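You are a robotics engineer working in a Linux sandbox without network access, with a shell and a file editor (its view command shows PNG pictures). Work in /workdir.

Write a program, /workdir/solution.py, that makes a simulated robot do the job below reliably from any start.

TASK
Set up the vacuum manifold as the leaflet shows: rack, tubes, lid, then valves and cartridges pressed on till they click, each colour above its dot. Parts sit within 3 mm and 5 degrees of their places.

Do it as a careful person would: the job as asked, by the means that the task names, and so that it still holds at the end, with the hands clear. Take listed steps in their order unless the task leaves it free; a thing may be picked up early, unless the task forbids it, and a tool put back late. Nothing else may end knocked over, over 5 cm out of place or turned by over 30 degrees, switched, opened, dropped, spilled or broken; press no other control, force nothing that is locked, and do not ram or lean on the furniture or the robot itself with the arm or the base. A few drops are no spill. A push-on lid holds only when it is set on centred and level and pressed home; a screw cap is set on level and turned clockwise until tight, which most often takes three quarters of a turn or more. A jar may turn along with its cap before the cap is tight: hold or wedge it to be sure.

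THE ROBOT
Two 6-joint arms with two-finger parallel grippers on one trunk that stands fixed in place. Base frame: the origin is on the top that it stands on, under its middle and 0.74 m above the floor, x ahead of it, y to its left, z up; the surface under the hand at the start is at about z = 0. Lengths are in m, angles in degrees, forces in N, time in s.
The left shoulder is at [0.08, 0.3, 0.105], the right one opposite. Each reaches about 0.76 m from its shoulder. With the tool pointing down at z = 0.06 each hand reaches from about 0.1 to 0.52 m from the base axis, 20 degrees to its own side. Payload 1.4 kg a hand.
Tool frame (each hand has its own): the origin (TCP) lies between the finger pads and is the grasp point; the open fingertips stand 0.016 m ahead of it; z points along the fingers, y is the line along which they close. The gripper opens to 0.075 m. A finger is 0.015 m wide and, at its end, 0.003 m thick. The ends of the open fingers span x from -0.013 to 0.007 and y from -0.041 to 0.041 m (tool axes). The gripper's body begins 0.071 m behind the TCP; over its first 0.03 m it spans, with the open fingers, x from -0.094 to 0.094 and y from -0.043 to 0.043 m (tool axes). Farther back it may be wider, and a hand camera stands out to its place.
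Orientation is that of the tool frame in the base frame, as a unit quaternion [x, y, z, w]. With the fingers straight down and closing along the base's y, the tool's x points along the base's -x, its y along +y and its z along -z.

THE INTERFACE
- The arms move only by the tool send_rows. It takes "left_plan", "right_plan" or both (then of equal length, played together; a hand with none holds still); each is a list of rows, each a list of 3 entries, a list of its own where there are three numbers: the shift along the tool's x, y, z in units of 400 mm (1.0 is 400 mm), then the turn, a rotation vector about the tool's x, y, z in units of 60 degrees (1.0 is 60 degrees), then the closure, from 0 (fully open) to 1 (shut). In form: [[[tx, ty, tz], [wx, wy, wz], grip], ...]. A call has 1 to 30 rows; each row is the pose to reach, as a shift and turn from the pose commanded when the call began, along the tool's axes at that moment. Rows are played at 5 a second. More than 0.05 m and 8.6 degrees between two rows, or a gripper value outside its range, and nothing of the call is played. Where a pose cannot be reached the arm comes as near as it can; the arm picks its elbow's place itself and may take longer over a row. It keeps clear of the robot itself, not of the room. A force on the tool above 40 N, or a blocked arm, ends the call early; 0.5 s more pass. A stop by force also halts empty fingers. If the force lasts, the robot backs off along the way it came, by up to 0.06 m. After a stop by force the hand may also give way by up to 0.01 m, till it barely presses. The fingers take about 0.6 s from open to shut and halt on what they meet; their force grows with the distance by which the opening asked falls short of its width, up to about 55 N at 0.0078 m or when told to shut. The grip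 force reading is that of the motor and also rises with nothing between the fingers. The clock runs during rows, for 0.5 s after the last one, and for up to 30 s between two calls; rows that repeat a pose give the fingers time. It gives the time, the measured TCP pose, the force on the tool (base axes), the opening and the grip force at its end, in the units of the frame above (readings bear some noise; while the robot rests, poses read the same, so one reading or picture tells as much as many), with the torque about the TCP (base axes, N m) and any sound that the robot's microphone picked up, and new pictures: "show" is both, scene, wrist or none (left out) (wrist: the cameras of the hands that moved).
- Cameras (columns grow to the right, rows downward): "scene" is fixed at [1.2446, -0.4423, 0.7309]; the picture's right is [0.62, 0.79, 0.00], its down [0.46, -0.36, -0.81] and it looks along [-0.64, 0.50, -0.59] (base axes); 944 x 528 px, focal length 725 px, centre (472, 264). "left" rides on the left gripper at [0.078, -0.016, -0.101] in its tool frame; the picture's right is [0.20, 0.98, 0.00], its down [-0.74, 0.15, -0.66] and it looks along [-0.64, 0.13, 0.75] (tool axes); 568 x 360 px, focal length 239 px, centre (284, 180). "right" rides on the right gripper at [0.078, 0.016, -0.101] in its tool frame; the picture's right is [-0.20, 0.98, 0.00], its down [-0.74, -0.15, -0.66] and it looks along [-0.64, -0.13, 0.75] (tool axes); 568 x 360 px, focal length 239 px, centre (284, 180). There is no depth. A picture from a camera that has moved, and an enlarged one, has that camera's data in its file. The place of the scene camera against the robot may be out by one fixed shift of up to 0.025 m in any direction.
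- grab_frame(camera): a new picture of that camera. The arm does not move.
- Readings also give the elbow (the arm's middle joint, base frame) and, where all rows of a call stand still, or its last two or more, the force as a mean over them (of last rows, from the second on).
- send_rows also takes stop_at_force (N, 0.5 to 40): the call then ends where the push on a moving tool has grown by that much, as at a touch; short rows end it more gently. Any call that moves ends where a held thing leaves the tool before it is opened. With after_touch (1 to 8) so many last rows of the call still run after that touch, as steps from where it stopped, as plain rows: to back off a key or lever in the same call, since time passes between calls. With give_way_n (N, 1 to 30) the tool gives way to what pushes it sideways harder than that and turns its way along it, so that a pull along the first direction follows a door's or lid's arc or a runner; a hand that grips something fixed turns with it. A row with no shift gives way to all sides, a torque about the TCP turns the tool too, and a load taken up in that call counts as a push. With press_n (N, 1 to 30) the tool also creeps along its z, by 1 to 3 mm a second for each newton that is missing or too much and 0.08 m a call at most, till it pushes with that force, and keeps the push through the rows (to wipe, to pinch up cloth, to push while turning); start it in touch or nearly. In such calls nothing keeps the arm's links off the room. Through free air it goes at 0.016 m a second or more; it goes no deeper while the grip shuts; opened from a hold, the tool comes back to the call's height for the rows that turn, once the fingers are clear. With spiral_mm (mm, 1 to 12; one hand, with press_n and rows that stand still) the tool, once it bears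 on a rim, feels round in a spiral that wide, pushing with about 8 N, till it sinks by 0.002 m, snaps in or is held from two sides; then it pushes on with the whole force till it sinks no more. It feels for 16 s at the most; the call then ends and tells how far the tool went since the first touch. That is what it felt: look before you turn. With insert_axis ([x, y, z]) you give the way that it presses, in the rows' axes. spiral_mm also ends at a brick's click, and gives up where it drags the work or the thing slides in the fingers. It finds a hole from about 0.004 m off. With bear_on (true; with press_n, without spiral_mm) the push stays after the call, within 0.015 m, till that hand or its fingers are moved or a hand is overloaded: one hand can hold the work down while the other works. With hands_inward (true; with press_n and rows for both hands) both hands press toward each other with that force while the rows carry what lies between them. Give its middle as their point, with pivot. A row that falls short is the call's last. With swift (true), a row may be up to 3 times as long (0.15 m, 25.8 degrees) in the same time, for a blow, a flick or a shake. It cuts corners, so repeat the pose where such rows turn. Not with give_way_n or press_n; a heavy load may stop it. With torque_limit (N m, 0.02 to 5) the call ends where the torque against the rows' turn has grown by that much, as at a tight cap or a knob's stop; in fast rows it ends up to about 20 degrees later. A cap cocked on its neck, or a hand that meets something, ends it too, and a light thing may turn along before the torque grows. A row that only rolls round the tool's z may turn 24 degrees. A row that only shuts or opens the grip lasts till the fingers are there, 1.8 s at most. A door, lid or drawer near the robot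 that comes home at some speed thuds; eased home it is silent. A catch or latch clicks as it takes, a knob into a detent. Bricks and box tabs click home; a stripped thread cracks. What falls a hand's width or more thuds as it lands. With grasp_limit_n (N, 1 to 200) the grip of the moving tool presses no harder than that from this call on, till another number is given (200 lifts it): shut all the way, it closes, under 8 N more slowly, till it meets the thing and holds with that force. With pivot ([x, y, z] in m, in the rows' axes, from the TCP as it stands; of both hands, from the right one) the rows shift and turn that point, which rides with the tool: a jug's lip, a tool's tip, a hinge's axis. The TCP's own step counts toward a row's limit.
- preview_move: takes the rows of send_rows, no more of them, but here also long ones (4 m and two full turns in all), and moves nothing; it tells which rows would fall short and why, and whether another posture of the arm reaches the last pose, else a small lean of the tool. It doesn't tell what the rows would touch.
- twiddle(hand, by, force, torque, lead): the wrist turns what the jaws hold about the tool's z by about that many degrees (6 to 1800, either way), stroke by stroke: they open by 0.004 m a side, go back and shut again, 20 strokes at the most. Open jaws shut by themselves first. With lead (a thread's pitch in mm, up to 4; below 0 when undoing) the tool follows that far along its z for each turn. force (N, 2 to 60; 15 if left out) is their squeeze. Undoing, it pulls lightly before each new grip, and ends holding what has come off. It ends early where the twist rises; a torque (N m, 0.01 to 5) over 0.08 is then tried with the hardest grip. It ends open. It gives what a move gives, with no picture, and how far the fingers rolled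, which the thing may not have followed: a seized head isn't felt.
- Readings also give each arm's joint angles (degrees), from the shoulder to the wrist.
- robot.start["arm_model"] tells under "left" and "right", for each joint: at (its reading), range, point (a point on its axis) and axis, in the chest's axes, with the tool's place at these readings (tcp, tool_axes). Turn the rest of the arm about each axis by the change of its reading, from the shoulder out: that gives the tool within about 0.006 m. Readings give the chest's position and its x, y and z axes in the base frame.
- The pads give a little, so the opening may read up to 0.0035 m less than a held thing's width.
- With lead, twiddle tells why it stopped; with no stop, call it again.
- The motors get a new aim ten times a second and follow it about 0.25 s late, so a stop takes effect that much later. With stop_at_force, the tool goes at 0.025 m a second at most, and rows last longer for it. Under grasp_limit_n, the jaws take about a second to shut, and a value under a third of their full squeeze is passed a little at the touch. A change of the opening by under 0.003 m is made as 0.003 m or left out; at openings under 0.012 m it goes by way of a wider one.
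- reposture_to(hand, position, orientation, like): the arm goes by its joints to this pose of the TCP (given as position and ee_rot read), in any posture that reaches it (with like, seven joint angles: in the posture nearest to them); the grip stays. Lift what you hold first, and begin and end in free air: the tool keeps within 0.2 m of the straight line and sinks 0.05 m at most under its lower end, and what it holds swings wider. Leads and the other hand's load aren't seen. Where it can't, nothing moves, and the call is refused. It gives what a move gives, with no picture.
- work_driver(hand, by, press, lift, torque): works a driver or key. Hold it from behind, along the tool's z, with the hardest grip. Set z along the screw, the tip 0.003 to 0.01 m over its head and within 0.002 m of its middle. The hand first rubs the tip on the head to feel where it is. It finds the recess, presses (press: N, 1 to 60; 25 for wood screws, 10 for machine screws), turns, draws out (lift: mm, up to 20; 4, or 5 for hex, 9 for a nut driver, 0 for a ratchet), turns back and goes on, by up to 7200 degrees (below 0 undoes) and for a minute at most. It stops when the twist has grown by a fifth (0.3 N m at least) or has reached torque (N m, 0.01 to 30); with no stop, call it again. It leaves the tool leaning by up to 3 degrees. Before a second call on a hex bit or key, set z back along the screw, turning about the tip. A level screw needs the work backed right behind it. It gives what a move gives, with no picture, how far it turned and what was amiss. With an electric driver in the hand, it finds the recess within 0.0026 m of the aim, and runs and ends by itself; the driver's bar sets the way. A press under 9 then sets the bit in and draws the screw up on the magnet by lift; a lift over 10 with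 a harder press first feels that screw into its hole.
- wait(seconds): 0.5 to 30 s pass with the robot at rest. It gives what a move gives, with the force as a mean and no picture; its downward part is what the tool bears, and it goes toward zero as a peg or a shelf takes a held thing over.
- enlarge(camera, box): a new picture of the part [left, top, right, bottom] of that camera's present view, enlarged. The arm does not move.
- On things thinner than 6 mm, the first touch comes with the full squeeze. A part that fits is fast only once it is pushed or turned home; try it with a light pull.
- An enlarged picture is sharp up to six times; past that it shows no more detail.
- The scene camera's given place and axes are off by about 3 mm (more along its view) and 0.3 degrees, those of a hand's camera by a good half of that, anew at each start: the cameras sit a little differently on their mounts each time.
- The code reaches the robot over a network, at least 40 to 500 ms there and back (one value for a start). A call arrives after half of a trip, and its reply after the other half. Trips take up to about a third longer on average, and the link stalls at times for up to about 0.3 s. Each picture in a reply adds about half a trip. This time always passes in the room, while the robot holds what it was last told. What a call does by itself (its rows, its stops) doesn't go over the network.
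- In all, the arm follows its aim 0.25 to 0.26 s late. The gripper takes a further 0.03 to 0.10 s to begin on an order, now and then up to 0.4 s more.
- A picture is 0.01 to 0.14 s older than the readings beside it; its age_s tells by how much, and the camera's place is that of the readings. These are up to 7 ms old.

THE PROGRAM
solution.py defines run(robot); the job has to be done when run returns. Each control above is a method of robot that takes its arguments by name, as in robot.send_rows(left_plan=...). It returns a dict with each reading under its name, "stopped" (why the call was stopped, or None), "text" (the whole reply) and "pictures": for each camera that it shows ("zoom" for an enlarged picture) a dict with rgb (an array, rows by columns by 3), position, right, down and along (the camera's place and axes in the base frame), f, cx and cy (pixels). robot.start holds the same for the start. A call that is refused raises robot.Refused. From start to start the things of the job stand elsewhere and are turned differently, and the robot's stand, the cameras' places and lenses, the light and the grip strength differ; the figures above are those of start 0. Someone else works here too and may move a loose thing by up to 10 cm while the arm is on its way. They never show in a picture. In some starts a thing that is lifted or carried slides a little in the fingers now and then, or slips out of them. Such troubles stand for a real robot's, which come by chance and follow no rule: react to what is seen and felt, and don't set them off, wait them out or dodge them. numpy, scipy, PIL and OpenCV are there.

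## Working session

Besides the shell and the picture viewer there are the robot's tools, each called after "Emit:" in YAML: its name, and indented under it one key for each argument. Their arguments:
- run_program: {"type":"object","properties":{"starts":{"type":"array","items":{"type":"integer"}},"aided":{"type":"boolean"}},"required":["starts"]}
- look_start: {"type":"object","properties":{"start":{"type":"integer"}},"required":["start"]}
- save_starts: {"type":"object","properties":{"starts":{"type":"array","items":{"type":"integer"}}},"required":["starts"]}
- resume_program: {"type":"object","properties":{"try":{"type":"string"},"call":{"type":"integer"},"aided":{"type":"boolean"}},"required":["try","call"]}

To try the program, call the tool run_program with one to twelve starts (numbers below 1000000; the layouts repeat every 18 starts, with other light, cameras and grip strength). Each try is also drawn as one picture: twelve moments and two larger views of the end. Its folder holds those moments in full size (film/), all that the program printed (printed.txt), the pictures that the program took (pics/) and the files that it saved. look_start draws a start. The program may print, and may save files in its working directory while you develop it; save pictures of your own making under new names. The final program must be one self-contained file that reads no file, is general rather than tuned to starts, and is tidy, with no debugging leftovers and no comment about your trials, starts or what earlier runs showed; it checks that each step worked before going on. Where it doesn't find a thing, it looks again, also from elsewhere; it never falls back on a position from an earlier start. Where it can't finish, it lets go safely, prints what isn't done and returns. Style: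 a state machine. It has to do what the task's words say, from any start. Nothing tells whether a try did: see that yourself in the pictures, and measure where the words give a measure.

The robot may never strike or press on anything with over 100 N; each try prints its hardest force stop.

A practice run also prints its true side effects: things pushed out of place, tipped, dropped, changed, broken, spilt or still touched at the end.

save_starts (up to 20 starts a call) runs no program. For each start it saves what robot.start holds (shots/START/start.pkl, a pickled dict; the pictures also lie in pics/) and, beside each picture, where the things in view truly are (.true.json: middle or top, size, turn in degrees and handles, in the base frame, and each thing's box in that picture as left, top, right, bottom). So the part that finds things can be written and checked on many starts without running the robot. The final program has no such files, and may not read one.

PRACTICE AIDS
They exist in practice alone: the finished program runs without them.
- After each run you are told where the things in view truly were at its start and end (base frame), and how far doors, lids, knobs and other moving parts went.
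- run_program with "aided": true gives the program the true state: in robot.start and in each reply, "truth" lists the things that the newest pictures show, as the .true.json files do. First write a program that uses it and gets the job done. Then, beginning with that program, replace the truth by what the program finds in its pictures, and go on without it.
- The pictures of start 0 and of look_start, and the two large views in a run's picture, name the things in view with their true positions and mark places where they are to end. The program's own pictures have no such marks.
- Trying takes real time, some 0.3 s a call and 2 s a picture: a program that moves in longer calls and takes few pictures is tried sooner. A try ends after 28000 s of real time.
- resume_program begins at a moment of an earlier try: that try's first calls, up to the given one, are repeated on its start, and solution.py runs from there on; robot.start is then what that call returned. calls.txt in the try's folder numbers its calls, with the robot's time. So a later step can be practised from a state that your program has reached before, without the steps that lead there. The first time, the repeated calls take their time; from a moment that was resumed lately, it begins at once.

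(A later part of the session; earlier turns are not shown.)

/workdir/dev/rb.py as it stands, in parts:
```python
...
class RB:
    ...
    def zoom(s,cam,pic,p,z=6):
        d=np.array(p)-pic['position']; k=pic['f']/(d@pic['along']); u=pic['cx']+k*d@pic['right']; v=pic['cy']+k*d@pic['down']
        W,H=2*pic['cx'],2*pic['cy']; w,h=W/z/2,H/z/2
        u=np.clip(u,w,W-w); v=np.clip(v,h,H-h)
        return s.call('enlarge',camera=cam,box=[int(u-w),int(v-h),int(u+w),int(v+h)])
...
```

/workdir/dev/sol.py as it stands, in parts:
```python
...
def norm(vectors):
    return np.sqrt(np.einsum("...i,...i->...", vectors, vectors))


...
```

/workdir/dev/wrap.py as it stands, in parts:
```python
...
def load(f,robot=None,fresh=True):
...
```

View /workdir/tmp/m.png

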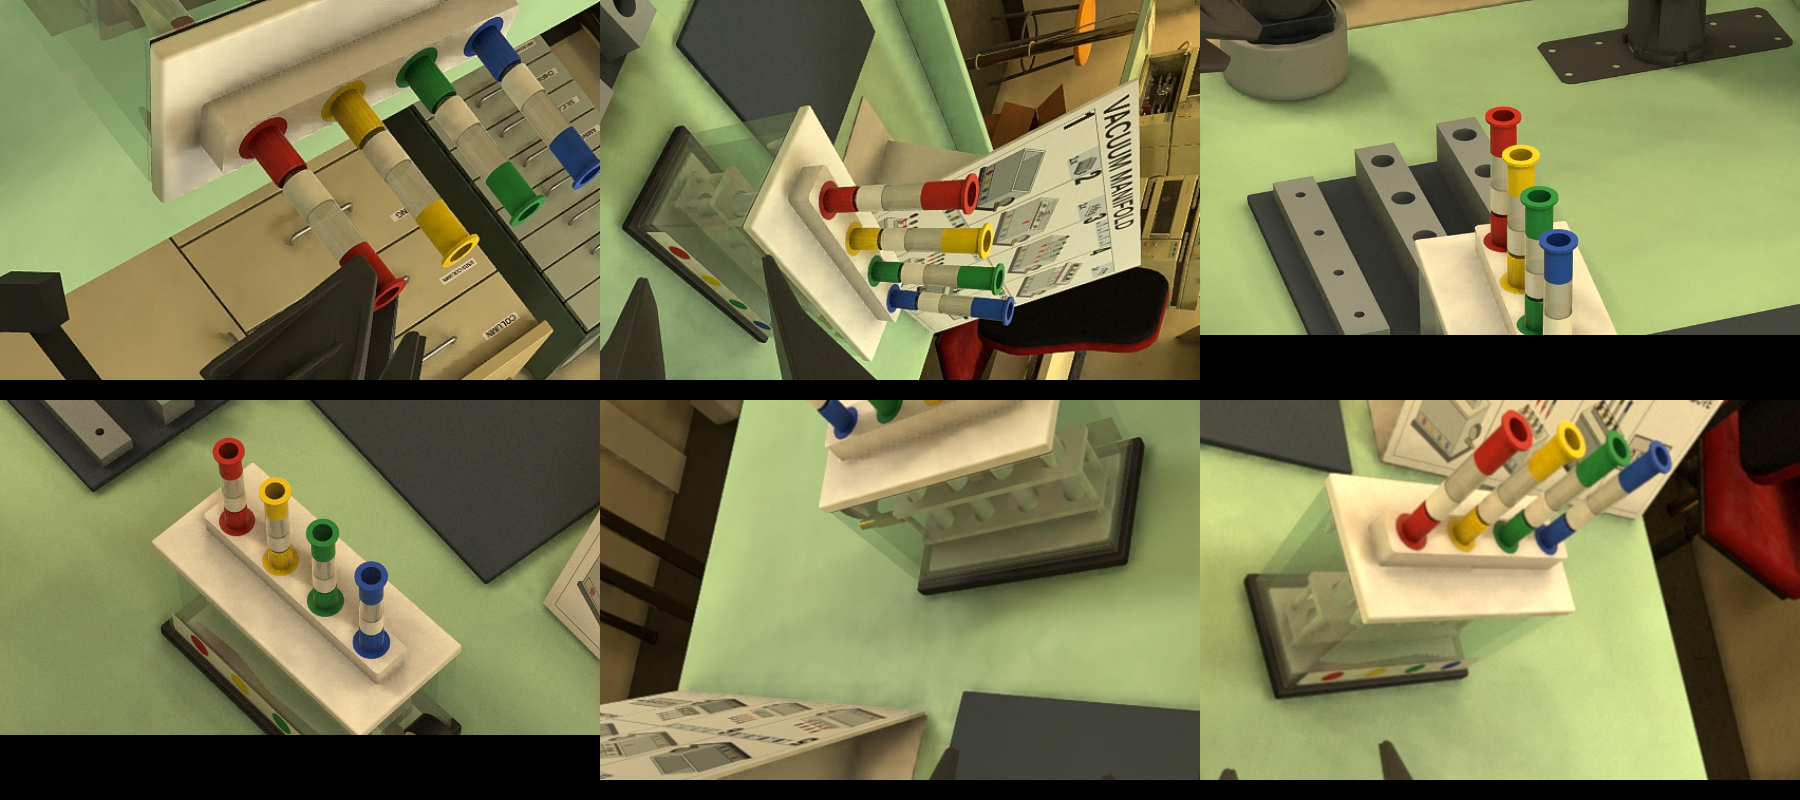

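```bash
cd /workdir/tmp; python3 - <<'E'
import glob,json,cv2,numpy as np
rows=[]
for s in (1006,1010):
    fs=sorted(glob.glob(f'/workdir/runs/026_start{s}/pics/*zoom.png'),key=lambda f:int(f.split('/')[-1].split('_')[0]))
    sc=[f for f in fs if abs(json.load(open(f[:-3]+'json')).get('position',[0,0,0])[2]-.73)<.25 and json.load(open(f[:-3]+'json'))['position'][0]>.9]
    pick=[f for f in sc if 195<int(f.split('/')[-1].split('_')[0])<300][:8]; print([f.split('/')[-1] for f in pick])
    ims=[cv2.resize(cv2.imread(f),(450,252)) for f in pick]; ims+=[0*ims[0]]*(8-len(ims))
    rows+=[np.hstack(ims[:4]),np.hstack(ims[4:])]
cv2.imwrite('m.png',np.vstack(rows))
E
cat ../runs/020_start55/printed.txt | tail; grep -n "green tube" ../runs/020_start55/trace.txt | cut -c1-200 | tail -12
```

```text
['206_zoom.png', '214_zoom.png', '215_zoom.png', '220_zoom.png', '229_zoom.png', '235_zoom.png', '245_zoom.png', '251_zoom.png']
[]
Setback: the left arm stopped (staged): the held thing left the tool
Setback: the green tube doesn't sit in its place
Setback: the left arm stopped (staged): the held thing left the tool
The green tube can't be found.
Not in place: green tube, lid, blue valve, green valve, yellow valve, red valve, blue cartridge, green cartridge, yellow cartridge, red cartridge
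16:[44 97s]   look 15.1s left hand [-0. -0.  0.]  red tube@stand [315.   83.3  58.2] l0.4 y-122.7; yellow tube@stand [210.6  83.7  58.3] l0.4 y-20.2; green tube@stand [367.   83.4  58. ] l0.6 y-127.9;
53:[112 245s] REACH green tube  
55:[117 258s] GRASP  green tube@stand [367.3  83.2  58.1] l0.1 y-140.2 left slant 60 at [-10.5   0.   96.8] open 34 cost 0.9 q [-38. -16. 142.  -5.  -7.  -5.] 
59:[126 285s] STAGED DROP green tube row 12 of 18
64:[134 299s]   look 5.3s left hand [-0.1  0.   0.1]  green tube@bench [ 508.5 -169.7    7.8] l90.0 y91.8;
66:[134 299s] REACH green tube  
68:[138 319s] GRASP  green tube@bench [ 508.1 -167.7    7.8] l90.1 y90.4 right slant 90 at [-13.  -0.  82.] open 27 cost 4.6 q [ 28.  38.  81.  46.   7. -63.] 
81:[166 370s]   look 1.0s right hand [ 0. -0.  0.]  LOST green tube;
83:[170 378s] !! Setback: the green tube doesn't sit in its place
191:[370 941s] !! The green tube can't be found.
193:[373 960s] !! Not in place: green tube, lid, blue valve, green valve, yellow valve, red valve, blue cartridge, green cartridge, yellow cartridge, red cartridge
194:[373 960s] END ['rack', 'red tube', 'yellow tube', 'green tube', 'blue tube'] real 1464 cpu 180Traceback (most recent call last):
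  File "<stdin>", line 7, in <module>
IndexError: list index out of range
```

View /workdir/tmp/m.png

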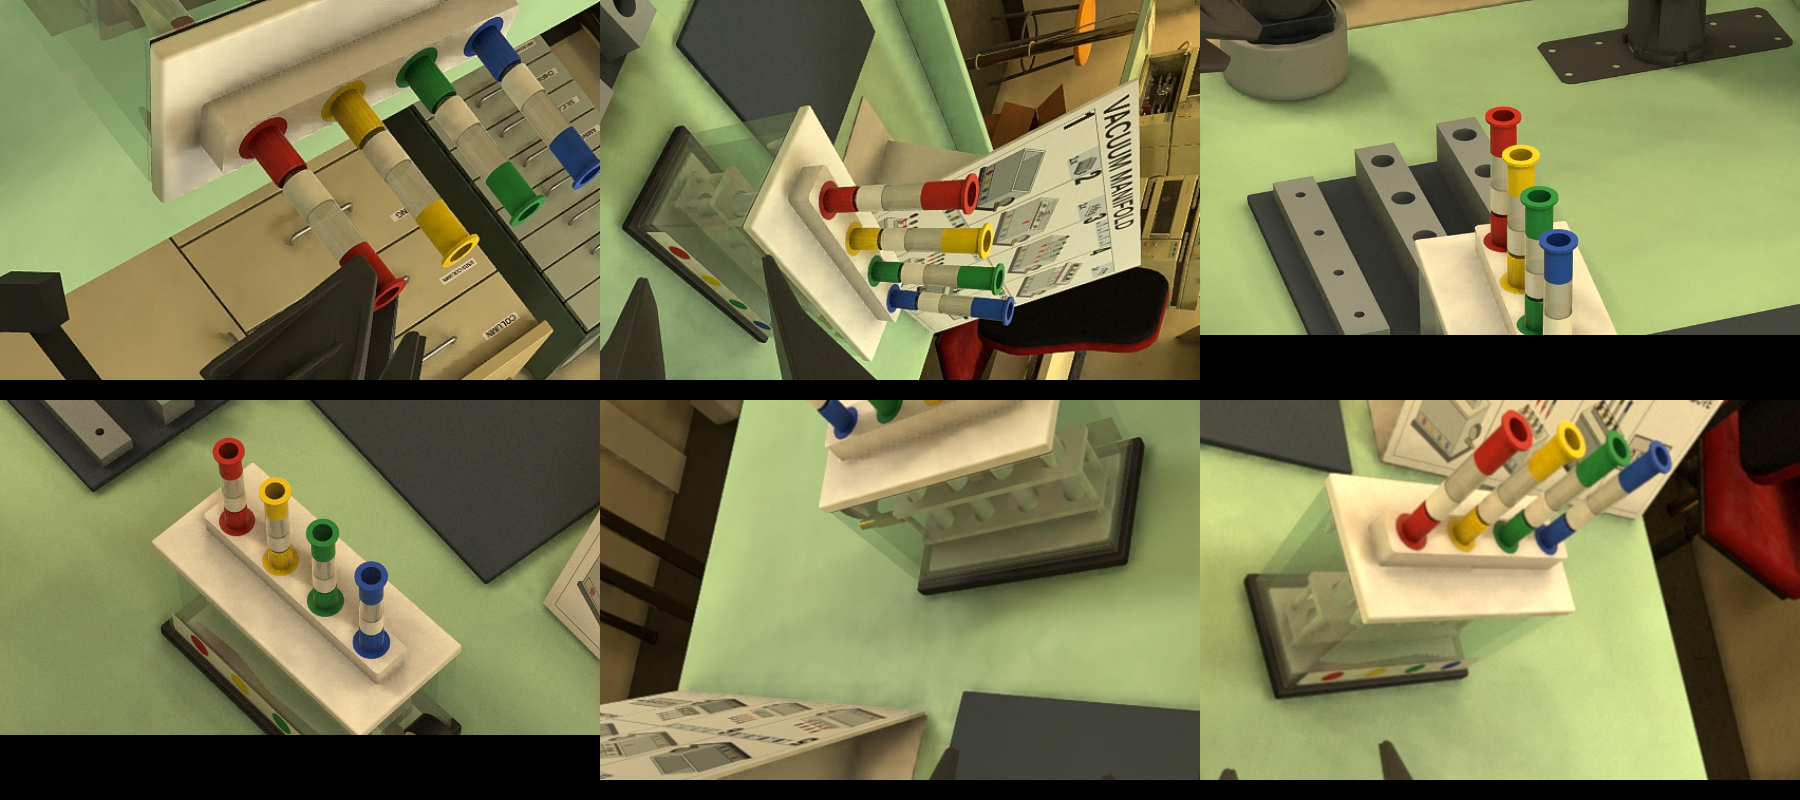

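```bash
cd /workdir/tmp; python3 - <<'E'
import glob,json,cv2,numpy as np
rows=[]
for s,a in ((1006,195),(1010,215)):
    fs=sorted(glob.glob(f'/workdir/runs/026_start{s}/pics/*zoom.png'),key=lambda f:int(f.split('/')[-1].split('_')[0]))
    p0=np.array(json.load(open(f'/workdir/runs/026_start{s}/pics/000_scene.json'))['position'])
    sc=[f for f in fs if np.linalg.norm(json.load(open(f[:-3]+'json'))['position']-p0)<.01]
    pick=[f for f in sc if a<int(f.split('/')[-1].split('_')[0])][:8]; print([f.split('/')[-1] for f in pick])
    ims=[cv2.resize(cv2.imread(f),(450,252)) for f in pick]
    rows+=[np.hstack(ims[:4]),np.hstack(ims[4:])]
cv2.imwrite('m2.png',np.vstack(rows))
E
python3 ob.py -q 20_55:134,138
```

```text
['206_zoom.png', '214_zoom.png', '215_zoom.png', '220_zoom.png', '229_zoom.png', '235_zoom.png', '245_zoom.png', '251_zoom.png']
['220_zoom.png', '231_zoom.png', '239_zoom.png', '251_zoom.png', '258_zoom.png', '267_zoom.png', '271_zoom.png', '280_zoom.png']
found ['green tube'] sure {'tank': 228, 'lid': 192, 'green tube': 189, 'yellow valve': 43}
20_55 134 4.9s ['green tube@bench [506.7 -95.2   7.8] l90.0 y-88.9']
found ['green tube'] sure {'tank': 228, 'lid': 192, 'green tube': 47, 'yellow valve': 64}
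20_55 138 2.0s ['green tube@bench [507.3 -93.3   7.7] l89.9 y-89.3']
```

View /workdir/tmp/m2.png

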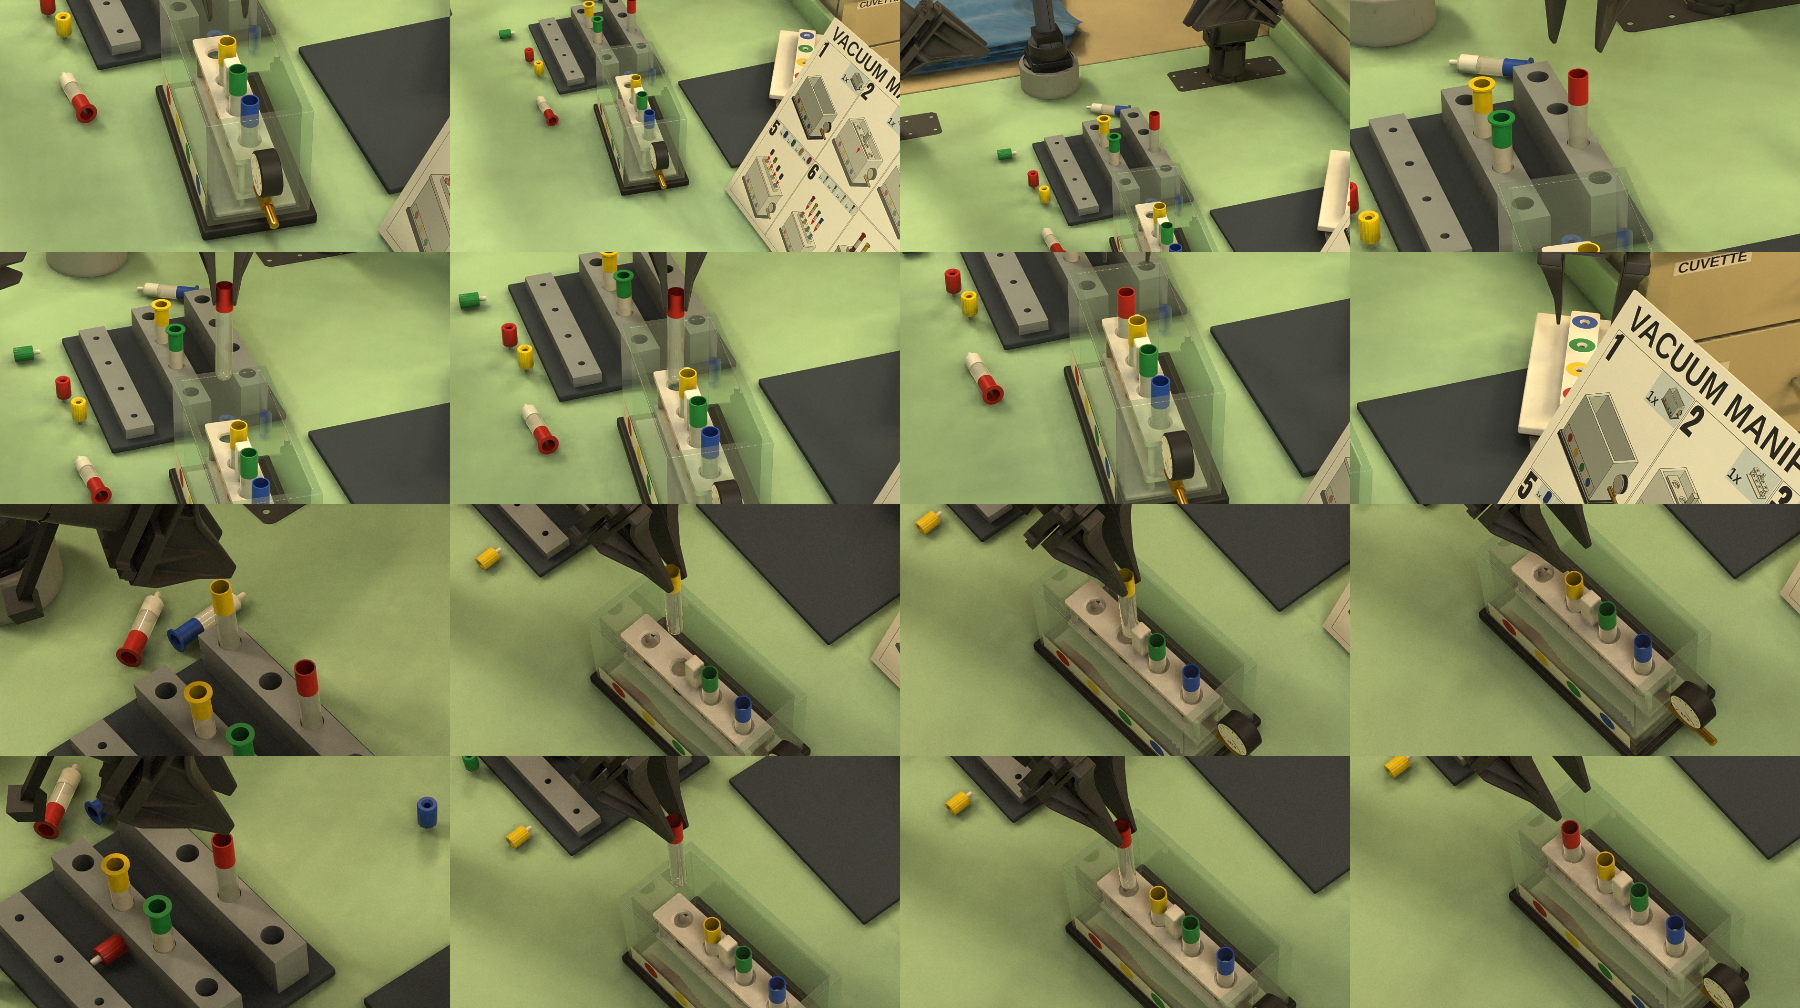

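```bash
cd /workdir/tmp; cat > seq.py <<'E'
import glob,json,cv2,numpy as np,sys
run,s,a,n,out=sys.argv[1],int(sys.argv[2]),int(sys.argv[3]),int(sys.argv[4]),sys.argv[5]
d=f'/workdir/runs/{run}_start{s}/pics/'; num=lambda f:int(f.split('/')[-1].split('_')[0])
fs=sorted(glob.glob(d+'*zoom.png'),key=num); p0=np.array(json.load(open(d+'000_scene.json'))['position'])
pick=[f for f in fs if np.linalg.norm(json.load(open(f[:-3]+'json'))['position']-p0)<.01 and num(f)>a][:n]
ims=[cv2.putText(cv2.resize(cv2.imread(f),(360,202)),str(num(f)),(4,20),0,.7,(255,255,255),2) for f in pick]; ims+=[0*ims[0]]*(-len(ims)%5)
cv2.imwrite(out,np.vstack([np.hstack(ims[k:k+5]) for k in range(0,len(ims),5)]))
E
python3 seq.py 026 1010 281 25 m.png; grep -c . ../runs/026_start1010/calls.txt; grep -v "send_rows$\|enlarge$\|grab_frame$" ../runs/026_start101[013]/calls.txt
```

```text
715
../runs/026_start1010/calls.txt:1 2.4 s reposture_to
../runs/026_start1010/calls.txt:3 8.9 s reposture_to
../runs/026_start1010/calls.txt:357 800.8 s reposture_to
../runs/026_start1011/calls.txt:1 2.5 s reposture_to
../runs/026_start1011/calls.txt:3 9.5 s reposture_to
../runs/026_start1011/calls.txt:294 734.7 s reposture_to
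../runs/026_start1013/calls.txt:1 2.3 s reposture_to
../runs/026_start1013/calls.txt:3 8.8 s reposture_to
../runs/026_start1013/calls.txt:55 151.8 s reposture_to
../runs/026_start1013/calls.txt:305 662.1 s reposture_to
../runs/026_start1013/calls.txt:492 1071.2 s reposture_to
```

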